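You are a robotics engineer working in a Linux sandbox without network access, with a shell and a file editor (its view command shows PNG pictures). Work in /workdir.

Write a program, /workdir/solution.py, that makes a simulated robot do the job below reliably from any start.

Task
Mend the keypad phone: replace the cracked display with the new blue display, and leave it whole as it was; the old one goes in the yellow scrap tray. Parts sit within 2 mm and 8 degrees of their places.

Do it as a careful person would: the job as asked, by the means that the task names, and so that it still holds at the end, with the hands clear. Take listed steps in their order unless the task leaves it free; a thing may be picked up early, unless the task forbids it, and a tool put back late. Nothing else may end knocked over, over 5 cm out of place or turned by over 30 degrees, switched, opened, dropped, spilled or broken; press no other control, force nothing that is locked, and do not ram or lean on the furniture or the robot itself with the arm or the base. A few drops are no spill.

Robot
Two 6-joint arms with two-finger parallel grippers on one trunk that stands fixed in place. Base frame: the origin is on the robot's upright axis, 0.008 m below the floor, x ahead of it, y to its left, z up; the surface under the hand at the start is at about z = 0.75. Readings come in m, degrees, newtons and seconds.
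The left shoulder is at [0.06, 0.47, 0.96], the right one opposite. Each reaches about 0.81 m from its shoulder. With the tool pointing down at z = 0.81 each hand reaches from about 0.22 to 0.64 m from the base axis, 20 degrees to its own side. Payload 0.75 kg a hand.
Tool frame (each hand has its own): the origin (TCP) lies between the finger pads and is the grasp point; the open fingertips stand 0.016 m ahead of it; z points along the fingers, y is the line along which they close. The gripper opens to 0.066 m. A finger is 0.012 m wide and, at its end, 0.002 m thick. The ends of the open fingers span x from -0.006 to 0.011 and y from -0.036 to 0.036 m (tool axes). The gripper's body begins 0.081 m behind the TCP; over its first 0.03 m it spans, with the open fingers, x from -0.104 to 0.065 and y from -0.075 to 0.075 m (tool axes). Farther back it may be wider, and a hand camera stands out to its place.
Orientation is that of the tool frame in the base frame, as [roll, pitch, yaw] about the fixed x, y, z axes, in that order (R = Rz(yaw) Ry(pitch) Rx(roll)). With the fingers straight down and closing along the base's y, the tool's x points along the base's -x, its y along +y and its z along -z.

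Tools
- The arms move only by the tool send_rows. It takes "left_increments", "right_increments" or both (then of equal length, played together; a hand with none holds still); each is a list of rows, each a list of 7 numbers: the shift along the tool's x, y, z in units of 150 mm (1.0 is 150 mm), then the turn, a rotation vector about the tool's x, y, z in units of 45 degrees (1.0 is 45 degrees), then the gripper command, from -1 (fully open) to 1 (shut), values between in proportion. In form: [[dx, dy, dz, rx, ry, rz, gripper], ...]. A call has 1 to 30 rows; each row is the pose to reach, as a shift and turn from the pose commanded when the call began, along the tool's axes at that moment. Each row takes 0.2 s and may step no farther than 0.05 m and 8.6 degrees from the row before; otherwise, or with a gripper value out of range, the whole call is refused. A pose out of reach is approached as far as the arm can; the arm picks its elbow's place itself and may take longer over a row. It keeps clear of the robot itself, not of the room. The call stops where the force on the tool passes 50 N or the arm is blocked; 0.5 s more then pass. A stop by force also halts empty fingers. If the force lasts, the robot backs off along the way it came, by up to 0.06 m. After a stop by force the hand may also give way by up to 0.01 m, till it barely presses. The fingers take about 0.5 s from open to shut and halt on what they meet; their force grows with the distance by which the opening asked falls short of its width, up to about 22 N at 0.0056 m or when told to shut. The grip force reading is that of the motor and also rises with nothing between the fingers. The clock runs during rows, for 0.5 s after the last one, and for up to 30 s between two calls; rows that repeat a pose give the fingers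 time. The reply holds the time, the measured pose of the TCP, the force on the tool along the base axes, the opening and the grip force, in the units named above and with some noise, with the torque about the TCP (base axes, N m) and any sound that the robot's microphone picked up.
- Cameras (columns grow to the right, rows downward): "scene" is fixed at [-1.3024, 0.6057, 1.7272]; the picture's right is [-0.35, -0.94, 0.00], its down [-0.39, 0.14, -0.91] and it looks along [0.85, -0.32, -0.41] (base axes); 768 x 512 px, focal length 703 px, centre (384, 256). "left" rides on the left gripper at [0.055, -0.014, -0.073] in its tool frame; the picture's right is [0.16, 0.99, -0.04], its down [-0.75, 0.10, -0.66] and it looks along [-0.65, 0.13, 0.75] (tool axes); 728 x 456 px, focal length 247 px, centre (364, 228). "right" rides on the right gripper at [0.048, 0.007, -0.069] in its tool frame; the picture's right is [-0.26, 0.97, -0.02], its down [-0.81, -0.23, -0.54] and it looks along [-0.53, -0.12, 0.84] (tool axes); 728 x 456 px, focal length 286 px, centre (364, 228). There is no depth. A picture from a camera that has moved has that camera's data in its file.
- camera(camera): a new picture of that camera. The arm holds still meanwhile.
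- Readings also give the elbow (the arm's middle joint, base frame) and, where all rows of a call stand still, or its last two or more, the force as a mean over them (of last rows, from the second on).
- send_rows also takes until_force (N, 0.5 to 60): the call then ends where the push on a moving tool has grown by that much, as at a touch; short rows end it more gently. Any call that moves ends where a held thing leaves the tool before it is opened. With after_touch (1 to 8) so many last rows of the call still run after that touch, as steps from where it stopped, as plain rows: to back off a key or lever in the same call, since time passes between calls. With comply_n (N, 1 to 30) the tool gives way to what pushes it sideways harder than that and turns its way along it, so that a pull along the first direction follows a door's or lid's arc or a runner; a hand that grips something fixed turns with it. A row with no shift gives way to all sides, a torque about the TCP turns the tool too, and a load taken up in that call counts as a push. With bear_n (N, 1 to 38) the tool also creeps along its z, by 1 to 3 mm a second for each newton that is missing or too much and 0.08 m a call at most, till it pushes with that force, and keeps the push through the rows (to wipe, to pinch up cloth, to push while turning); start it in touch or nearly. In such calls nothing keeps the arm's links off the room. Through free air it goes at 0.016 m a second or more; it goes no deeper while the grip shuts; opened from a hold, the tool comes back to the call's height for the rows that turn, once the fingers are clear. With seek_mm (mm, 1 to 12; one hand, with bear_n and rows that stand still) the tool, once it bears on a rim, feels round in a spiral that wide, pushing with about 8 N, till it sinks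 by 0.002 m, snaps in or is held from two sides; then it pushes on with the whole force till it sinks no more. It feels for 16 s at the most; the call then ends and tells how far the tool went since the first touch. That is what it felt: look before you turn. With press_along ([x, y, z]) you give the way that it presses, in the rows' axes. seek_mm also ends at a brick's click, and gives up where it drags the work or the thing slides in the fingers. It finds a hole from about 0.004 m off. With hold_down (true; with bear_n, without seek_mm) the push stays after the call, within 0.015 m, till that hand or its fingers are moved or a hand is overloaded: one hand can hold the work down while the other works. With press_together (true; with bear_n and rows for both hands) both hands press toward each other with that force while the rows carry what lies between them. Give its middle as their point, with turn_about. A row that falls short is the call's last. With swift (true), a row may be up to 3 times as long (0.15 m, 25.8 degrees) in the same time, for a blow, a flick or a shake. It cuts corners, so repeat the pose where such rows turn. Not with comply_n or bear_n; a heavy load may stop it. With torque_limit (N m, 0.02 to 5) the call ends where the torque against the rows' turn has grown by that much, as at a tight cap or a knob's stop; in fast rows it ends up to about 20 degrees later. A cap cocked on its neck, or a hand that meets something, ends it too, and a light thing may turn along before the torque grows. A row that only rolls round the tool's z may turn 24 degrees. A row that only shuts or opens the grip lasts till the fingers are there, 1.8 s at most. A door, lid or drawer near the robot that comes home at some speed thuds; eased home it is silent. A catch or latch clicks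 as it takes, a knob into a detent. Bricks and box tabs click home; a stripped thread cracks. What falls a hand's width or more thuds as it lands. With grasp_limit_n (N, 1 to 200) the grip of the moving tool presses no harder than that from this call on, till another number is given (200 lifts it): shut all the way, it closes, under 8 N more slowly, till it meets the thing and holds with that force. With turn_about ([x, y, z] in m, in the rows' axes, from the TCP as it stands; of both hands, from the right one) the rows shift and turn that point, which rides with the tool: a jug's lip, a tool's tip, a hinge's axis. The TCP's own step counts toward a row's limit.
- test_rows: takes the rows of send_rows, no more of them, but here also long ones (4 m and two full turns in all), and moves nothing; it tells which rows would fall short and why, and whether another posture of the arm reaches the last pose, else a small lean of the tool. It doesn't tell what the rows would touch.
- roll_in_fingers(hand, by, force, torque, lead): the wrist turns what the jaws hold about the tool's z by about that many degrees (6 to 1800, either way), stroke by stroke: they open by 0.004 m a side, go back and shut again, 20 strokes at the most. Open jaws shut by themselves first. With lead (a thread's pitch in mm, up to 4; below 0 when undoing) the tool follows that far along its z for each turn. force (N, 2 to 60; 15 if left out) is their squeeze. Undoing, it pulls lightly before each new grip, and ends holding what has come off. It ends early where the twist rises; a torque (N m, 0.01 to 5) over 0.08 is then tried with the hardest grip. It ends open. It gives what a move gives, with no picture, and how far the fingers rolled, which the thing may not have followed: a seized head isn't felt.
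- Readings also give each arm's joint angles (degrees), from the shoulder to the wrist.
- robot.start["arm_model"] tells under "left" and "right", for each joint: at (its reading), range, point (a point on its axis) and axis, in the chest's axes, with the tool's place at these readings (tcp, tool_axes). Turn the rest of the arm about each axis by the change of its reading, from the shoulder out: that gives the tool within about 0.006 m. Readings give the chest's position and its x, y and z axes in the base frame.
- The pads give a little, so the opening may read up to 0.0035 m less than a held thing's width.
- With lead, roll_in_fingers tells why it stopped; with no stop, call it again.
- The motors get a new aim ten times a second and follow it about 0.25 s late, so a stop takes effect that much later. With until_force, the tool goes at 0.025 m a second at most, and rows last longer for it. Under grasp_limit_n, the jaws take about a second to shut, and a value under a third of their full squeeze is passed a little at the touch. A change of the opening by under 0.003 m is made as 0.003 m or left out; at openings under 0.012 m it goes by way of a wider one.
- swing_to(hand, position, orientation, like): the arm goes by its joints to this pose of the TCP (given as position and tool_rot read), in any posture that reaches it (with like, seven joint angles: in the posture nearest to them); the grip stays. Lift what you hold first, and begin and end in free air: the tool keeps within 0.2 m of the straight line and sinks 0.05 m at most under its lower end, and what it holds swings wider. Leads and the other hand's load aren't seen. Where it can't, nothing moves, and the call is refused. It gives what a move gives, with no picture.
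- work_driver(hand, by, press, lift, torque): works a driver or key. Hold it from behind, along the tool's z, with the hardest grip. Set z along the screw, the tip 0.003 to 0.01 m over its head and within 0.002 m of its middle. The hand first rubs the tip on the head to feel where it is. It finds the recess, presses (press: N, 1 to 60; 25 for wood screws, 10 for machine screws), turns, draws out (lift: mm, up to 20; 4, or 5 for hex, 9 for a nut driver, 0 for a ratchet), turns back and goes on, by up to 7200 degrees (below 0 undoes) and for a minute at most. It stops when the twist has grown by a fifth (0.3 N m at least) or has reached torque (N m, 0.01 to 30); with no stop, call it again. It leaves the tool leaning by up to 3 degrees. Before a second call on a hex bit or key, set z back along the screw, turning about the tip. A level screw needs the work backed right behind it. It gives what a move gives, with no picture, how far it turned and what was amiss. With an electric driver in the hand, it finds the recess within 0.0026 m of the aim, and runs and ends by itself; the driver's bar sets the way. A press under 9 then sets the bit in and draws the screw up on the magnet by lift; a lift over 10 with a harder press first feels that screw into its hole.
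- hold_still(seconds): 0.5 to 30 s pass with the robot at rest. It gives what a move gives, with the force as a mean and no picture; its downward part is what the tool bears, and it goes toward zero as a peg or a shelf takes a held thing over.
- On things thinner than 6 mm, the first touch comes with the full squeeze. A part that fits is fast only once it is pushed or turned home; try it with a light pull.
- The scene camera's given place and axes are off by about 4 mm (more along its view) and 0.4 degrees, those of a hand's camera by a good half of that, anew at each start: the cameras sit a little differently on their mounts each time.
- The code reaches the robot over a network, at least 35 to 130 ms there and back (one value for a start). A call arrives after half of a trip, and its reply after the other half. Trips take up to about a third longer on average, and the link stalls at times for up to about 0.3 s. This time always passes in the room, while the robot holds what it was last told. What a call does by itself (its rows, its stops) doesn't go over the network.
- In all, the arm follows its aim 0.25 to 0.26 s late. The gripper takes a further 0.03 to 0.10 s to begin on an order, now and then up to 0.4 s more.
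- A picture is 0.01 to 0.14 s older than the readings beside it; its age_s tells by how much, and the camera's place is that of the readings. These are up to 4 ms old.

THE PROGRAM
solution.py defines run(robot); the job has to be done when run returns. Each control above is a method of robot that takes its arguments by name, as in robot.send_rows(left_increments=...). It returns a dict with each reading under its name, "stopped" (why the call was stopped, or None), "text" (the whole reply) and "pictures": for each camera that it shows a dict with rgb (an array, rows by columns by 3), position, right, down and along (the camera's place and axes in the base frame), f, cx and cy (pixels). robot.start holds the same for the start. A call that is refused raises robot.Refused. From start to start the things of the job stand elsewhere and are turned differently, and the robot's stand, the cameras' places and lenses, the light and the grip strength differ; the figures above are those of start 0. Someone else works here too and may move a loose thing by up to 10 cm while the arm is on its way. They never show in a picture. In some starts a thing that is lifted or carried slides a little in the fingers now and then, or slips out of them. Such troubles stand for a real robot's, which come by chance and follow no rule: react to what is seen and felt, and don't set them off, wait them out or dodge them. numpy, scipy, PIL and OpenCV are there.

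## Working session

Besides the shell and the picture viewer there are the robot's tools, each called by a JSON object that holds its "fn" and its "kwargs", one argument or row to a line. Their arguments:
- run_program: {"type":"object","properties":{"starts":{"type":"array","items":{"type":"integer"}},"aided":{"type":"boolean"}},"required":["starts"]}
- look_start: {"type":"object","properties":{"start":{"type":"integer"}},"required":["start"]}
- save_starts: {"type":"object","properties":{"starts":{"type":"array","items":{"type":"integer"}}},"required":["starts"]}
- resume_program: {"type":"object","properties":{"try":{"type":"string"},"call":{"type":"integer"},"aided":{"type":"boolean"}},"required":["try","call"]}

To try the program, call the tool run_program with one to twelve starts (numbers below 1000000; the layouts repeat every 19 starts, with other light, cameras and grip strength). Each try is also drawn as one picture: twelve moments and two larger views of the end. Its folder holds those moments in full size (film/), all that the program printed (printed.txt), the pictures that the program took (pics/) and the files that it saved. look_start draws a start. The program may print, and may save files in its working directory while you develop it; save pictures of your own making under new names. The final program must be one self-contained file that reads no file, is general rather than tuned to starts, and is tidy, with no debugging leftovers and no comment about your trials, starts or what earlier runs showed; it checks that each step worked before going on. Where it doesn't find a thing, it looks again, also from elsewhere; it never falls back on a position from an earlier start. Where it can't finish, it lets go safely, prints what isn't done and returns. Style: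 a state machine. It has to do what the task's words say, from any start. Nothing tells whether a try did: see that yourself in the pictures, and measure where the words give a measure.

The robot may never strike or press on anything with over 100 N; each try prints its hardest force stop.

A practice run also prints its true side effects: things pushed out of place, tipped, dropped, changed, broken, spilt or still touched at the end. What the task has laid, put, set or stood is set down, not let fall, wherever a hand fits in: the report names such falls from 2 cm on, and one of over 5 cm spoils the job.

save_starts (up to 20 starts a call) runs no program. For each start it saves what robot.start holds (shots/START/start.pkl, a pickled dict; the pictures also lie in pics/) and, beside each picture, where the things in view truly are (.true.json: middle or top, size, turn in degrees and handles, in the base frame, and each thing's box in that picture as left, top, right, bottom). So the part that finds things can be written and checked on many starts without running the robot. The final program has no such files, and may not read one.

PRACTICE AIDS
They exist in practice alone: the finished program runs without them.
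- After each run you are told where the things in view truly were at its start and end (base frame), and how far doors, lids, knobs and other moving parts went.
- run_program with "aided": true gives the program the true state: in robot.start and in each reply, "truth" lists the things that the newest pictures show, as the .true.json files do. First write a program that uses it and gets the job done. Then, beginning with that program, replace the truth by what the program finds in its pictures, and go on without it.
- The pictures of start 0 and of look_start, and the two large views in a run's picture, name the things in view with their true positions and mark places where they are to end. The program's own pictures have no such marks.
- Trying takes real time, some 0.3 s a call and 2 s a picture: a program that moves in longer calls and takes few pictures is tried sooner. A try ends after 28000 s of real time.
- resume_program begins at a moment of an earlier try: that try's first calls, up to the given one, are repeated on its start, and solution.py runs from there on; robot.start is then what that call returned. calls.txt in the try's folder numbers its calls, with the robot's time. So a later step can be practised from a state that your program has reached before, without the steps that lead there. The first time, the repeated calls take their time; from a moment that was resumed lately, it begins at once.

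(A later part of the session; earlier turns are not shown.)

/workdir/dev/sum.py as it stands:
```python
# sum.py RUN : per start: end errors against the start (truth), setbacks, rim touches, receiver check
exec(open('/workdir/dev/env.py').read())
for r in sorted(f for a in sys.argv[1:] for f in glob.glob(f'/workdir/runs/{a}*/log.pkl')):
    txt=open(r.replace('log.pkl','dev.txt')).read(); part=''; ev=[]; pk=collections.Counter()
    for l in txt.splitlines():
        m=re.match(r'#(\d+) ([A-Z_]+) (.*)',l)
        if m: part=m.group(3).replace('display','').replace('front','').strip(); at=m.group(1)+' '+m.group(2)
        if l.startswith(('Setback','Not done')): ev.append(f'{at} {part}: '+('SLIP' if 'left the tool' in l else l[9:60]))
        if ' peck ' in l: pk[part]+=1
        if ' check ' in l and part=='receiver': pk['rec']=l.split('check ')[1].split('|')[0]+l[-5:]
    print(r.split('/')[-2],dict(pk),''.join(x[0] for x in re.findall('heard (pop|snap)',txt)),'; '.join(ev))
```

{"fn": "run_program", "kwargs": {
  "starts": [155,156,157,158,159,160,161,162,163,164,165,166],
  "aided": true
}}

```text
start 155: the program ran to its end; ended at 844 s after 1127 calls; force stops 0; side effects: none; picture: runs/053_start155/film.png
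truly, at the start (base frame, m): new blue display middle [0.397, -0.268, 0.699], turned -62.0 degrees; white keypad middle [0.409, -0.084, 0.705], turned -96.0 degrees; keypad phone body middle [0.437, -0.087, 0.698], turned -96.0 degrees; steel display clamp middle [0.46, -0.09, 0.704], turned -96.0 degrees; red front cover middle [0.437, -0.087, 0.705], turned -96.0 degrees; cracked display middle [0.457, -0.09, 0.703], turned -96.0 degrees; scrap top [0.494, 0.075, 0.689], turned -98.0 degrees; spare part board middle [0.397, -0.265, 0.691], turned -85.0 degrees; yellow scrap tray middle [0.494, 0.075, 0.695], turned -98.0 degrees; yellow screen adapter middle [0.446, 0.274, 0.7], turned -103.0 degrees; brass thumb nut middle [0.379, 0.289, 0.698], turned -103.0 degrees; blue processor board middle [0.518, 0.258, 0.698], turned -103.0 degrees; fixture parts board middle [0.454, 0.308, 0.691], turned -103.0 degrees; red power adapter middle [0.461, 0.34, 0.7], turned -103.0 degrees; brass thumb nut middle [0.393, 0.355, 0.698], turned -103.0 degrees; leaflet middle [0.687, -0.082, 0.802], turned -99.0 degrees
truly, at the end (base frame, m): new blue display middle [0.458, -0.089, 0.703], turned -96.0 degrees; white keypad middle [0.409, -0.084, 0.705], turned -96.0 degrees; keypad phone body middle [0.437, -0.087, 0.698], turned -96.0 degrees; steel display clamp middle [0.46, -0.09, 0.704], turned -96.0 degrees; red front cover middle [0.437, -0.087, 0.705], turned -96.0 degrees; cracked display middle [0.497, 0.073, 0.691], turned -114.0 degrees; scrap top [0.494, 0.075, 0.689], turned -98.0 degrees; brass thumb nut middle [0.379, 0.289, 0.698], turned -103.0 degrees; spare part board middle [0.397, -0.265, 0.691], turned -85.0 degrees; yellow screen adapter middle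 [0.446, 0.274, 0.7], turned -103.0 degrees; fixture parts board middle [0.454, 0.308, 0.691], turned -103.0 degrees; blue processor board middle [0.518, 0.258, 0.698], turned -103.0 degrees; board test fixture middle [0.522, 0.456, 0.708], turned -96.0 degrees; black nest plate middle [0.43, 0.636, 0.699], turned -76.0 degrees; yellow scrap tray middle [0.494, 0.075, 0.695], turned -98.0 degrees; amber pin plate middle [0.51, 0.657, 0.7], turned -76.0 degrees
Setback: the left arm was stopped: stopped in row 7 (left hand): the held thing left the tool; the commanded pose is now the measured one
calls 1128 pictures 61 real s 656

start 156: the program ran to its end; ended at 784 s after 1113 calls; force stops 0; side effects: none; picture: runs/053_start156/film.png
truly, at the start (base frame, m): new blue display middle [0.508, 0.267, 0.766], turned -78.0 degrees; white keypad middle [0.441, 0.093, 0.773], turned -87.0 degrees; keypad phone body middle [0.471, 0.094, 0.765], turned -87.0 degrees; red front cover middle [0.471, 0.094, 0.774], turned -87.0 degrees; cracked display middle [0.493, 0.095, 0.771], turned -87.0 degrees; scrap top [0.439, -0.102, 0.755], turned -63.0 degrees; spare part board middle [0.51, 0.268, 0.757], turned -60.0 degrees; yellow scrap tray middle [0.439, -0.102, 0.762], turned -63.0 degrees; brass thumb nut middle [0.374, 0.477, 0.766], turned -88.0 degrees; leaflet middle [0.7, 0.171, 0.877], turned -85.0 degrees; yellow screen adapter middle [0.454, 0.479, 0.768], turned -88.0 degrees; fixture parts board middle [0.453, 0.516, 0.757], turned -88.0 degrees; brass thumb nut middle [0.371, 0.548, 0.766], turned -88.0 degrees; red power adapter middle [0.452, 0.551, 0.768], turned -88.0 degrees
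truly, at the end (base frame, m): new blue display middle [0.493, 0.095, 0.771], turned -87.0 degrees; white keypad middle [0.441, 0.093, 0.773], turned -87.0 degrees; keypad phone body middle [0.471, 0.094, 0.765], turned -87.0 degrees; steel display clamp middle [0.495, 0.095, 0.773], turned -87.0 degrees; red front cover middle [0.471, 0.094, 0.774], turned -87.0 degrees; cracked display middle [0.439, -0.102, 0.757], turned -62.0 degrees; scrap top [0.439, -0.102, 0.755], turned -63.0 degrees; brass thumb nut middle [0.371, 0.548, 0.766], turned -88.0 degrees; spare part board middle [0.51, 0.268, 0.757], turned -60.0 degrees; fixture parts board middle [0.453, 0.516, 0.757], turned -88.0 degrees; red power adapter middle [0.452, 0.551, 0.768], turned -88.0 degrees; blue processor board middle [0.538, 0.482, 0.766], turned -88.0 degrees; yellow scrap tray middle [0.439, -0.102, 0.762], turned -63.0 degrees; green radio board middle [0.536, 0.554, 0.766], turned -88.0 degrees
calls 1114 pictures 61 real s 621

start 157: the program ran to its end; ended at 863 s after 1188 calls; force stops 0; side effects: none; picture: runs/053_start157/film.png
truly, at the start (base frame, m): new blue display middle [0.442, -0.316, 0.77], turned -106.0 degrees; white keypad middle [0.388, -0.109, 0.779], turned -92.0 degrees; keypad phone body middle [0.419, -0.11, 0.771], turned -92.0 degrees; steel display clamp middle [0.444, -0.11, 0.778], turned -92.0 degrees; red front cover middle [0.419, -0.11, 0.78], turned -92.0 degrees; cracked display middle [0.441, -0.11, 0.777], turned -92.0 degrees; scrap top [0.473, 0.061, 0.758], turned -75.0 degrees; yellow scrap tray middle [0.473, 0.061, 0.766], turned -75.0 degrees; brass thumb nut middle [0.364, 0.277, 0.769], turned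 -89.0 degrees; yellow screen adapter middle [0.442, 0.278, 0.772], turned -89.0 degrees; spare part board middle [0.447, -0.315, 0.761], turned -111.0 degrees; blue processor board middle [0.525, 0.28, 0.769], turned -89.0 degrees; fixture parts board middle [0.441, 0.319, 0.761], turned -89.0 degrees; brass thumb nut middle [0.362, 0.357, 0.769], turned -89.0 degrees; red power adapter middle [0.441, 0.358, 0.772], turned -89.0 degrees; leaflet middle [0.643, -0.206, 0.899], turned -91.0 degrees
truly, at the end (base frame, m): new blue display middle [0.442, -0.11, 0.777], turned -92.0 degrees; white keypad middle [0.388, -0.108, 0.779], turned -92.0 degrees; keypad phone body middle [0.419, -0.11, 0.771], turned -92.0 degrees; steel display clamp middle [0.444, -0.11, 0.778], turned -92.0 degrees; red front cover middle [0.419, -0.11, 0.78], turned -91.0 degrees; cracked display middle [0.474, 0.06, 0.761], turned -89.0 degrees; scrap top [0.473, 0.061, 0.758], turned -75.0 degrees; brass thumb nut middle [0.362, 0.357, 0.769], turned -89.0 degrees; brass thumb nut middle [0.364, 0.277, 0.769], turned -89.0 degrees; red power adapter middle [0.441, 0.358, 0.772], turned -89.0 degrees; yellow screen adapter middle [0.442, 0.278, 0.772], turned -89.0 degrees; fixture parts board middle [0.441, 0.319, 0.761], turned -89.0 degrees; spare part board middle [0.447, -0.315, 0.761], turned -111.0 degrees; board test fixture middle [0.444, 0.502, 0.782], turned -93.0 degrees; green radio board middle [0.523, 0.36, 0.769], turned -89.0 degrees; blue processor board middle [0.525, 0.28, 0.769], turned -89.0 degrees
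calls 1189 pictures 60 real s 646

start 158: the program ran to its end; ended at 1149 s after 1520 calls; force stops 0; side effects: none; picture: runs/053_start158/film.png
truly, at the start (base frame, m): new blue display middle [0.333, -0.042, 0.676], turned -117.0 degrees; gold mesh receiver middle [0.409, 0.096, 0.682], turned -88.0 degrees; white keypad middle [0.334, 0.093, 0.682], turned -88.0 degrees; keypad phone body middle [0.362, 0.094, 0.674], turned -88.0 degrees; steel display clamp middle [0.385, 0.095, 0.681], turned -88.0 degrees; red front cover middle [0.362, 0.094, 0.683], turned -88.0 degrees; cracked display middle [0.383, 0.095, 0.68], turned -88.0 degrees; scrap top [0.366, 0.276, 0.665], turned -85.0 degrees; leaflet middle [0.544, -0.025, 0.786], turned -88.0 degrees; spare part board middle [0.339, -0.043, 0.667], turned -102.0 degrees; yellow scrap tray middle [0.366, 0.276, 0.672], turned -85.0 degrees; blue processor board middle [0.385, 0.481, 0.675], turned -88.0 degrees; yellow screen adapter middle [0.314, 0.479, 0.676], turned -88.0 degrees; green radio board middle [0.383, 0.553, 0.675], turned -88.0 degrees; fixture parts board middle [0.312, 0.515, 0.667], turned -88.0 degrees; red power adapter middle [0.311, 0.55, 0.676], turned -88.0 degrees
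truly, at the end (base frame, m): new blue display middle [0.383, 0.095, 0.68], turned -88.0 degrees; white keypad middle [0.334, 0.093, 0.682], turned -88.0 degrees; keypad phone body middle [0.362, 0.094, 0.674], turned -88.0 degrees; steel display clamp middle [0.385, 0.095, 0.681], turned -88.0 degrees; red front cover middle [0.362, 0.094, 0.683], turned -88.0 degrees; cracked display middle [0.364, 0.274, 0.667], turned -80.0 degrees; scrap top [0.366, 0.276, 0.665], turned -85.0 degrees; yellow scrap tray middle [0.366, 0.276, 0.672], turned -85.0 degrees; blue processor board middle [0.385, 0.481, 0.675], turned -88.0 degrees; fixture parts board middle [0.312, 0.515, 0.667], turned -88.0 degrees; red power adapter middle [0.311, 0.55, 0.676], turned -88.0 degrees; green radio board middle [0.383, 0.553, 0.675], turned -88.0 degrees; spare part board middle [0.339, -0.043, 0.667], turned -102.0 degrees; board test fixture middle [0.334, 0.686, 0.685], turned -68.0 degrees; leaflet middle [0.544, -0.025, 0.786], turned -88.0 degrees
Setback: the left arm can't reach there
Setback: the keypad sits askew
Setback: the left arm was stopped: stopped in row 5 (left hand): the held thing left the tool; the commanded pose is now the measured one
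Setback: the fingers don't get down beside the front cover
Setback: the fingers don't get down beside the front cover
Setback: the left arm was stopped: stopped in row 6 (left hand): the held thing left the tool; the commanded pose is now the measured one
Setback: the front cover doesn't click home
calls 1521 pictures 78 real s 845

start 159: the program ran to its end; ended at 784 s after 1099 calls; force stops 0; side effects: none; picture: runs/053_start159/film.png
truly, at the start (base frame, m): new blue display middle [0.404, -0.278, 0.714], turned 137.0 degrees; white keypad middle [0.444, -0.082, 0.72], turned -89.0 degrees; keypad phone body middle [0.472, -0.082, 0.713], turned -89.0 degrees; steel display clamp middle [0.495, -0.081, 0.719], turned -89.0 degrees; red front cover middle [0.472, -0.082, 0.72], turned -89.0 degrees; cracked display middle [0.492, -0.081, 0.718], turned -89.0 degrees; scrap top [0.488, 0.056, 0.703], turned -100.0 degrees; yellow scrap tray middle [0.488, 0.056, 0.71], turned -100.0 degrees; brass thumb nut middle [0.387, 0.255, 0.714], turned -88.0 degrees; yellow screen adapter middle [0.461, 0.257, 0.715], turned -88.0 degrees; blue processor board middle [0.539, 0.259, 0.714], turned -88.0 degrees; spare part board middle [0.408, -0.282, 0.705], turned -55.0 degrees; fixture parts board middle [0.46, 0.296, 0.706], turned -88.0 degrees; brass thumb nut middle [0.384, 0.332, 0.714], turned -88.0 degrees; red power adapter middle [0.459, 0.334, 0.715], turned -88.0 degrees; leaflet middle [0.744, -0.014, 0.817], turned -88.0 degrees
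truly, at the end (base frame, m): new blue display middle [0.492, -0.081, 0.718], turned -89.0 degrees; white keypad middle [0.445, -0.082, 0.72], turned -90.0 degrees; keypad phone body middle [0.472, -0.082, 0.713], turned -89.0 degrees; red front cover middle [0.472, -0.082, 0.72], turned -89.0 degrees; cracked display middle [0.492, 0.052, 0.706], turned -117.0 degrees; scrap top [0.488, 0.056, 0.703], turned -100.0 degrees; brass thumb nut middle [0.384, 0.332, 0.714], turned -88.0 degrees; brass thumb nut middle [0.387, 0.255, 0.714], turned -88.0 degrees; red power adapter middle [0.459, 0.334, 0.715], turned -88.0 degrees; spare part board middle [0.408, -0.282, 0.705], turned -55.0 degrees; yellow screen adapter middle [0.461, 0.257, 0.715], turned -88.0 degrees; fixture parts board middle [0.46, 0.296, 0.706], turned -88.0 degrees; board test fixture middle [0.478, 0.485, 0.724], turned -98.0 degrees; green radio board middle [0.536, 0.336, 0.714], turned -88.0 degrees; blue processor board middle [0.539, 0.259, 0.714], turned -88.0 degrees; black nest plate middle [0.393, 0.666, 0.715], turned -92.0 degrees
calls 1100 pictures 61 real s 629

start 160: the program ran to its end; ended at 831 s after 1250 calls; force stops 0; side effects: none; picture: runs/053_start160/film.png
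truly, at the start (base frame, m): new blue display middle [0.455, -0.248, 0.731], turned 53.0 degrees; white keypad middle [0.379, -0.068, 0.74], turned -93.0 degrees; keypad phone body middle [0.41, -0.07, 0.732], turned -93.0 degrees; steel display clamp middle [0.435, -0.071, 0.74], turned -93.0 degrees; red front cover middle [0.41, -0.07, 0.741], turned -93.0 degrees; cracked display middle [0.432, -0.071, 0.738], turned -93.0 degrees; scrap top [0.436, 0.105, 0.72], turned -108.0 degrees; yellow scrap tray middle [0.436, 0.105, 0.727], turned -108.0 degrees; spare part board middle [0.457, -0.246, 0.722], turned -133.0 degrees; brass thumb nut middle [0.347, 0.355, 0.731], turned -72.0 degrees; yellow screen adapter middle [0.42, 0.379, 0.733], turned -72.0 degrees; brass thumb nut middle [0.323, 0.427, 0.731], turned -72.0 degrees; fixture parts board middle [0.407, 0.416, 0.722], turned -72.0 degrees; red power adapter middle [0.396, 0.451, 0.733], turned -72.0 degrees
truly, at the end (base frame, m): new blue display middle [0.432, -0.071, 0.738], turned -93.0 degrees; white keypad middle [0.379, -0.068, 0.74], turned -93.0 degrees; keypad phone body middle [0.41, -0.07, 0.732], turned -93.0 degrees; steel display clamp middle [0.435, -0.071, 0.74], turned -93.0 degrees; red front cover middle [0.41, -0.07, 0.741], turned -93.0 degrees; cracked display middle [0.436, 0.106, 0.723], turned -106.0 degrees; scrap top [0.436, 0.105, 0.72], turned -108.0 degrees; fixture parts board middle [0.407, 0.416, 0.722], turned -72.0 degrees; green radio board middle [0.472, 0.476, 0.732], turned -72.0 degrees; spare part board middle [0.457, -0.246, 0.722], turned -133.0 degrees; board test fixture middle [0.422, 0.601, 0.743], turned -77.0 degrees; yellow scrap tray middle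 [0.436, 0.105, 0.727], turned -108.0 degrees
Setback: the right arm was stopped: stopped in row 4 (right hand): the held thing left the tool; the commanded pose is now the measured one
calls 1251 pictures 64 real s 644

start 161: the program ran to its end; ended at 785 s after 1082 calls; force stops 0; side effects: none; picture: runs/053_start161/film.png
truly, at the start (base frame, m): new blue display middle [0.415, -0.138, 0.719], turned 141.0 degrees; white keypad middle [0.399, 0.03, 0.725], turned -86.0 degrees; keypad phone body middle [0.427, 0.032, 0.717], turned -86.0 degrees; steel display clamp middle [0.45, 0.034, 0.724], turned -86.0 degrees; red front cover middle [0.427, 0.032, 0.726], turned -86.0 degrees; cracked display middle [0.448, 0.034, 0.723], turned -86.0 degrees; scrap top [0.456, 0.225, 0.707], turned -66.0 degrees; spare part board middle [0.415, -0.141, 0.71], turned -43.0 degrees; yellow scrap tray middle [0.456, 0.225, 0.714], turned -66.0 degrees; blue processor board middle [0.428, 0.417, 0.718], turned -101.0 degrees; yellow screen adapter middle [0.349, 0.433, 0.72], turned -101.0 degrees; leaflet middle [0.683, 0.137, 0.832], turned -88.0 degrees; fixture parts board middle [0.357, 0.469, 0.71], turned -101.0 degrees; green radio board middle [0.441, 0.487, 0.718], turned -101.0 degrees; red power adapter middle [0.363, 0.502, 0.72], turned -101.0 degrees; brass thumb nut middle [0.289, 0.517, 0.718], turned -101.0 degrees
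truly, at the end (base frame, m): new blue display middle [0.448, 0.034, 0.723], turned -86.0 degrees; white keypad middle [0.399, 0.03, 0.725], turned -86.0 degrees; keypad phone body middle [0.427, 0.032, 0.717], turned -86.0 degrees; steel display clamp middle [0.45, 0.034, 0.724], turned -86.0 degrees; red front cover middle [0.427, 0.032, 0.726], turned -86.0 degrees; cracked display middle [0.456, 0.224, 0.71], turned -66.0 degrees; scrap top [0.456, 0.225, 0.707], turned -66.0 degrees; fixture parts board middle [0.357, 0.469, 0.71], turned -101.0 degrees; red power adapter middle [0.363, 0.502, 0.72], turned -101.0 degrees; green radio board middle [0.441, 0.487, 0.718], turned -101.0 degrees; yellow scrap tray middle [0.456, 0.225, 0.714], turned -66.0 degrees; spare part board middle [0.415, -0.141, 0.71], turned -43.0 degrees; board test fixture middle [0.391, 0.655, 0.73], turned -73.0 degrees
Setback: the front cover is not where it was
calls 1083 pictures 61 real s 624

start 162: the program ran to its end; ended at 800 s after 1168 calls; force stops 0; side effects: none; picture: runs/053_start162/film.png
truly, at the start (base frame, m): new blue display middle [0.411, -0.204, 0.747], turned -132.0 degrees; white keypad middle [0.383, 0.057, 0.754], turned -92.0 degrees; keypad phone body middle [0.415, 0.055, 0.745], turned -92.0 degrees; red front cover middle [0.415, 0.055, 0.755], turned -92.0 degrees; cracked display middle [0.439, 0.054, 0.751], turned -92.0 degrees; scrap top [0.458, 0.266, 0.735], turned -83.0 degrees; spare part board middle [0.408, -0.202, 0.737], turned -117.0 degrees; yellow scrap tray middle [0.458, 0.266, 0.743], turned -83.0 degrees; brass thumb nut middle [0.361, 0.479, 0.746], turned -71.0 degrees
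truly, at the end (base frame, m): new blue display middle [0.439, 0.055, 0.751], turned -92.0 degrees; white keypad middle [0.383, 0.056, 0.754], turned -92.0 degrees; keypad phone body middle [0.415, 0.055, 0.745], turned -92.0 degrees; steel display clamp middle [0.441, 0.054, 0.753], turned -92.0 degrees; red front cover middle [0.415, 0.055, 0.755], turned -92.0 degrees; cracked display middle [0.461, 0.266, 0.738], turned -83.0 degrees; scrap top [0.458, 0.266, 0.735], turned -83.0 degrees; brass thumb nut middle [0.361, 0.479, 0.746], turned -71.0 degrees; yellow scrap tray middle [0.458, 0.266, 0.743], turned -83.0 degrees; yellow screen adapter middle [0.438, 0.506, 0.748], turned -71.0 degrees; spare part board middle [0.408, -0.202, 0.737], turned -117.0 degrees; brass thumb nut middle [0.334, 0.556, 0.746], turned -71.0 degrees; fixture parts board middle [0.424, 0.546, 0.737], turned -71.0 degrees; red power adapter middle [0.411, 0.583, 0.748], turned -71.0 degrees; blue processor board middle [0.518, 0.535, 0.746], turned -71.0 degrees; green radio board middle [0.491, 0.611, 0.746], turned -71.0 degrees
calls 1169 pictures 58 real s 639

start 163: the program ran to its end; ended at 817 s after 1146 calls; force stops 0; side effects: none; picture: runs/053_start163/film.png
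truly, at the start (base frame, m): new blue display middle [0.435, -0.274, 0.695], turned -69.0 degrees; white keypad middle [0.477, -0.105, 0.701], turned -89.0 degrees; keypad phone body middle [0.506, -0.104, 0.694], turned -89.0 degrees; steel display clamp middle [0.53, -0.104, 0.7], turned -89.0 degrees; red front cover middle [0.506, -0.104, 0.702], turned -89.0 degrees; cracked display middle [0.528, -0.104, 0.699], turned -89.0 degrees; scrap top [0.523, 0.074, 0.684], turned -92.0 degrees; spare part board middle [0.44, -0.274, 0.687], turned -58.0 degrees; yellow scrap tray middle [0.523, 0.074, 0.691], turned -92.0 degrees; yellow screen adapter middle [0.446, 0.26, 0.697], turned -104.0 degrees; blue processor board middle [0.518, 0.242, 0.696], turned -104.0 degrees; brass thumb nut middle [0.378, 0.277, 0.695], turned -104.0 degrees; fixture parts board middle [0.455, 0.296, 0.687], turned -104.0 degrees; red power adapter middle [0.464, 0.33, 0.697], turned -104.0 degrees; green radio board middle [0.536, 0.312, 0.696], turned -104.0 degrees; brass thumb nut middle [0.396, 0.347, 0.695], turned -104.0 degrees
truly, at the end (base frame, m): new blue display middle [0.528, -0.104, 0.699], turned -90.0 degrees; white keypad middle [0.478, -0.104, 0.701], turned -89.0 degrees; keypad phone body middle [0.506, -0.104, 0.694], turned -89.0 degrees; red front cover middle [0.506, -0.104, 0.702], turned -89.0 degrees; cracked display middle [0.524, 0.073, 0.687], turned -104.0 degrees; scrap top [0.523, 0.073, 0.684], turned -92.0 degrees; spare part board middle [0.44, -0.274, 0.687], turned -58.0 degrees; yellow screen adapter middle [0.446, 0.26, 0.697], turned -104.0 degrees; fixture parts board middle [0.455, 0.296, 0.687], turned -104.0 degrees; blue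 processor board middle [0.518, 0.242, 0.696], turned -104.0 degrees; board test fixture middle [0.526, 0.489, 0.706], turned -89.0 degrees; black nest plate middle [0.385, 0.634, 0.695], turned -77.0 degrees; amber pin plate middle [0.464, 0.653, 0.696], turned -77.0 degrees; plate board middle [0.464, 0.653, 0.687], turned -77.0 degrees; yellow scrap tray middle [0.523, 0.073, 0.691], turned -92.0 degrees
Setback: the new display sits askew
calls 1147 pictures 62 real s 641

start 164: the program ran to its end; ended at 803 s after 1124 calls; force stops 0; side effects: none; picture: runs/053_start164/film.png
truly, at the start (base frame, m): new blue display middle [0.376, -0.116, 0.68], turned -65.0 degrees; white keypad middle [0.35, 0.059, 0.688], turned -87.0 degrees; keypad phone body middle [0.379, 0.061, 0.68], turned -87.0 degrees; steel display clamp middle [0.402, 0.062, 0.687], turned -87.0 degrees; red front cover middle [0.379, 0.061, 0.689], turned -87.0 degrees; cracked display middle [0.4, 0.062, 0.686], turned -87.0 degrees; scrap top [0.418, 0.218, 0.669], turned -68.0 degrees; spare part board middle [0.372, -0.119, 0.671], turned -91.0 degrees; yellow scrap tray middle [0.418, 0.218, 0.676], turned -68.0 degrees; brass thumb nut middle [0.322, 0.368, 0.68], turned -60.0 degrees; leaflet middle [0.628, 0.138, 0.797], turned -82.0 degrees; yellow screen adapter middle [0.387, 0.406, 0.682], turned -60.0 degrees; brass thumb nut middle [0.284, 0.431, 0.68], turned -60.0 degrees; fixture parts board middle [0.368, 0.439, 0.671], turned -60.0 degrees; blue processor board middle [0.455, 0.446, 0.679], turned -60.0 degrees; red power adapter middle [0.349, 0.47, 0.682], turned -60.0 degrees
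truly, at the end (base frame, m): new blue display middle [0.4, 0.062, 0.686], turned -87.0 degrees; white keypad middle [0.35, 0.059, 0.688], turned -87.0 degrees; keypad phone body middle [0.379, 0.061, 0.68], turned -87.0 degrees; steel display clamp middle [0.402, 0.062, 0.687], turned -87.0 degrees; red front cover middle [0.379, 0.061, 0.689], turned -86.0 degrees; cracked display middle [0.418, 0.218, 0.672], turned -65.0 degrees; scrap top [0.418, 0.218, 0.669], turned -68.0 degrees; brass thumb nut middle [0.322, 0.368, 0.68], turned -60.0 degrees; yellow screen adapter middle [0.387, 0.406, 0.682], turned -60.0 degrees; red power adapter middle [0.349, 0.47, 0.682], turned -60.0 degrees; fixture parts board middle [0.368, 0.439, 0.671], turned -60.0 degrees; blue processor board middle [0.455, 0.446, 0.679], turned -60.0 degrees; yellow scrap tray middle [0.418, 0.218, 0.676], turned -68.0 degrees; green radio board middle [0.418, 0.51, 0.679], turned -60.0 degrees; spare part board middle [0.372, -0.119, 0.671], turned -91.0 degrees; board test fixture middle [0.369, 0.655, 0.692], turned -87.0 degrees
Setback: the left arm was stopped: stopped in row 5 (left hand): the held thing left the tool; the commanded pose is now the measured one
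calls 1125 pictures 62 real s 630

start 165: the program ran to its end; ended at 1255 s after 1675 calls; force stops 1, the hardest at 53 N; side effects: none; picture: runs/053_start165/film.png
truly, at the start (base frame, m): new blue display middle [0.525, 0.066, 0.751], turned -162.0 degrees; white keypad middle [0.466, -0.107, 0.759], turned -95.0 degrees; keypad phone body middle [0.496, -0.11, 0.75], turned -95.0 degrees; red front cover middle [0.496, -0.11, 0.76], turned -95.0 degrees; cracked display middle [0.518, -0.111, 0.756], turned -95.0 degrees; scrap top [0.457, -0.333, 0.738], turned 27.0 degrees; yellow scrap tray middle [0.457, -0.333, 0.746], turned 27.0 degrees; spare part board middle [0.524, 0.071, 0.741], turned 174.0 degrees; brass thumb nut middle [0.401, 0.374, 0.749], turned -97.0 degrees; leaflet middle [0.731, -0.141, 0.874], turned -83.0 degrees
truly, at the end (base frame, m): new blue display middle [0.518, -0.112, 0.757], turned -95.0 degrees; white keypad middle [0.369, -0.133, 0.74], turned -90.0 degrees; keypad phone body middle [0.496, -0.11, 0.751], turned -95.0 degrees; steel display clamp middle [0.521, -0.112, 0.759], turned -94.0 degrees; red front cover middle [0.456, -0.209, 0.739], turned -90.0 degrees; cracked display middle [0.457, -0.33, 0.741], turned -138.0 degrees; scrap top [0.457, -0.333, 0.738], turned 27.0 degrees; brass thumb nut middle [0.401, 0.374, 0.749], turned -97.0 degrees; brass thumb nut middle [0.411, 0.452, 0.749], turned -97.0 degrees; yellow scrap tray middle [0.457, -0.333, 0.746], turned 27.0 degrees; yellow screen adapter middle [0.475, 0.365, 0.751], turned -97.0 degrees; red power adapter middle [0.485, 0.442, 0.751], turned -97.0 degrees; fixture parts board middle [0.48, 0.405, 0.741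], turned -97.0 degrees; blue processor board middle [0.553, 0.355, 0.749], turned -97.0 degrees; green radio board middle [0.563, 0.433, 0.749], turned -97.0 degrees
Setback: the right arm was stopped: stopped in row 1 (right hand): the force on the tool passed its limit at 53 N (the readings are from after the stop); the commanded pose is now the measured one
Setback: the right arm was stopped: stopped in row 1 (right hand): the held thing left the tool; the commanded pose is now the measured one
Setback: the left hand didn't come down on the phone
Setback: the left hand didn't come down on the phone
Setback: the left hand didn't come down on the phone
Setback: the left hand didn't come down on the phone
Setback: the left hand didn't come down on the phone
Setback: the left hand didn't come down on the phone
Setback: the left hand didn't come down on the phone
Not done: display clamp in the phone; receiver in the phone; keypad in the phone; front cover in the phone
calls 1676 pictures 88 real s 945

start 166: the program ran to its end; ended at 671 s after 988 calls; force stops 0; side effects: none; picture: runs/053_start166/film.png
truly, at the start (base frame, m): new blue display middle [0.339, -0.243, 0.732], turned 96.0 degrees; white keypad middle [0.337, -0.117, 0.739], turned -95.0 degrees; keypad phone body middle [0.369, -0.12, 0.731], turned -95.0 degrees; steel display clamp middle [0.394, -0.122, 0.738], turned -95.0 degrees; red front cover middle [0.369, -0.12, 0.74], turned -95.0 degrees; cracked display middle [0.392, -0.122, 0.737], turned -95.0 degrees; scrap top [0.405, 0.048, 0.72], turned -83.0 degrees; spare part board middle [0.335, -0.243, 0.722], turned -92.0 degrees; yellow scrap tray middle [0.405, 0.048, 0.727], turned -83.0 degrees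; leaflet middle [0.597, -0.133, 0.856], turned -100.0 degrees; brass thumb nut middle [0.331, 0.311, 0.731], turned -95.0 degrees; yellow screen adapter middle [0.409, 0.304, 0.733], turned -95.0 degrees; blue processor board middle [0.49, 0.298, 0.732], turned -95.0 degrees; fixture parts board middle [0.412, 0.343, 0.723], turned -95.0 degrees; brass thumb nut middle [0.337, 0.385, 0.731], turned -95.0 degrees; red power adapter middle [0.415, 0.379, 0.733], turned -95.0 degrees
truly, at the end (base frame, m): new blue display middle [0.392, -0.121, 0.737], turned -95.0 degrees; white keypad middle [0.337, -0.117, 0.739], turned -95.0 degrees; keypad phone body middle [0.369, -0.12, 0.731], turned -95.0 degrees; steel display clamp middle [0.394, -0.122, 0.738], turned -95.0 degrees; red front cover middle [0.369, -0.12, 0.74], turned -95.0 degrees; cracked display middle [0.408, 0.05, 0.723], turned -53.0 degrees; scrap top [0.405, 0.048, 0.72], turned -83.0 degrees; brass thumb nut middle [0.337, 0.385, 0.731], turned -95.0 degrees; brass thumb nut middle [0.331, 0.311, 0.731], turned -95.0 degrees; red power adapter middle [0.415, 0.379, 0.733], turned -95.0 degrees; yellow screen adapter middle [0.409, 0.304, 0.733], turned -95.0 degrees; spare part board middle [0.335, -0.243, 0.722], turned -92.0 degrees; fixture parts board middle [0.412, 0.343, 0.723], turned -95.0 degrees; green radio board middle [0.496, 0.372, 0.732], turned -95.0 degrees; blue processor board middle [0.49, 0.298, 0.732], turned -95.0 degrees; board test fixture middle [0.45, 0.542, 0.743], turned -88.0 degrees
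Setback: the front cover is not where it was
calls 989 pictures 58 real s 567
```

```bash
cd /workdir && python -W ignore dev/sum.py 053 | cut -c1-420
```

```text
053_start155 {'new': 1, 'clamp': 1, 'rec': '[0.7 -0.0 0.0  1.00', 'keypad': 3, 'cover': 1} pss 665 SCRAP cracked: SLIP
053_start156 {'new': 2, 'clamp': 1, 'rec': '[0.4 -0.3 0.0  1.00', 'keypad': 1, 'cover': 1} ppss 
053_start157 {'new': 1, 'clamp': 1, 'rec': '[0.1 0.0 0.1  1.00', 'keypad': 4, 'cover': 1} ppss 
053_start158 {'new': 1, 'clamp': 1, 'rec': '[1.0 0.3 0.0  1.00', 'keypad': 2, 'cover': 2} ppss 592 REACH new: the left arm can't reach there; 933 CHECK keypad: the keypad sits askew; 987 INSERT cover: SLIP; 998 REACH cover: the fingers don't get down beside the front cover; 1028 REACH cover: the fingers don't get down beside the front cover; 1149 INSERT cover: SLIP; 1260 PRESS cover: the front cover doesn't click hom
053_start159 {'new': 2, 'clamp': 1, 'rec': '[1.0 -0.3 0.0  1.00', 'keypad': 1, 'cover': 1} ppss 
053_start160 {'new': 1, 'clamp': 2, 'rec': '[0.7 0.1 0.1  1.00', 'keypad': 2, 'cover': 1} ppss 832 INSERT clamp: SLIP
053_start161 {'new': 1, 'clamp': 1, 'rec': '[1.2 0.4 0.0  1.00', 'keypad': 1, 'cover': 1} ppss 961 REACH cover: the front cover is not where it was
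053_start162 {'new': 1, 'clamp': 3, 'rec': '[1.4 0.0 0.1  1.00', 'keypad': 3, 'cover': 1} ppss 
053_start163 {'new': 2, 'clamp': 2, 'rec': '[0.2 -0.6 0.0  1.00', 'keypad': 1, 'cover': 1} ppss 772 CHECK new: the new display sits askew
053_start164 {'new': 2, 'clamp': 1, 'rec': '[0.5 -0.3 0.1  1.00', 'keypad': 1, 'cover': 1} ppss 713 INSERT new: SLIP
053_start165 {'new': 1, 'clamp': 3} ppsp 910 PRESS clamp: the right arm was stopped: stopped in row 1 (right ; 1049 PULL clamp: SLIP; 1135 BRACE clamp: the left hand didn't come down on the phone; 1264 BRACE clamp: the left hand didn't come down on the phone; 1358 BRACE clamp: the left hand didn't come down on the phone; 1414 BRACE clamp: the left hand didn't come down on the phone; 1499 BRACE clamp: the left hand di
053_start166 {'new': 3, 'clamp': 1, 'rec': '[0.9 -0.5 0.0  1.00', 'keypad': 2, 'cover': 1} ppss 859 REACH cover: the front cover is not where it was
```

```bash
cd /workdir && ls src dev && wc -l src/*.py
```

```text
dev:
_e.py
base0.py
build.sh
cal0.py
cl.sh
crop.py
ctl0.py
e1.py
e2.py
ed.py
env.py
fv.py
hack0.py
hook.py
judge.py
kin0.py
lib.py
mont.py
peek.py
pv.py
refine.py
resume.py
show.sh
sum.py
t1.py
t10.py
t11.py
t12.py
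t13.py
t14.py
t15.py
t16.py
t17.py
t18.py
t19.py
t2.py
t20.py
t21.py
t22.py
t23.py
t24.py
t25.py
t26.py
t27.py
t28.py
t29.py
t3.py
t30.py
t31.py
t32.py
t33.py
t34.py
t34b.py
t35.py
t36.py
t37.py
t38.py
t39.py
t4.py
t40.py
t41.py
t42.py
t43.py
t44.py
t45.py
t46.py
t47.py
t48.py
t49.py
t5.py
t50.py
t51.py
t52.py
t53.py
t54.py
t55.py
t56.py
t57.py
t58.py
t59.py
t6.py
t60.py
t61.py
t62.py
t63.py
t7.py
t8.py
t9.py
x0.py
x1.py
x10.py
x2.py
x3.py
x4.py
x5.py
x6.py
x7.py
x8.py
x9.py
xr.py
xs.py

src:
a_geom.py
b_shapes.py
c_things.py
d_view.py
e_arm.py
f_table.py
g_job.py
  123 src/a_geom.py
   76 src/b_shapes.py
  143 src/c_things.py
  195 src/d_view.py
  347 src/e_arm.py
   83 src/f_table.py
  678 src/g_job.py
 1645 total
```

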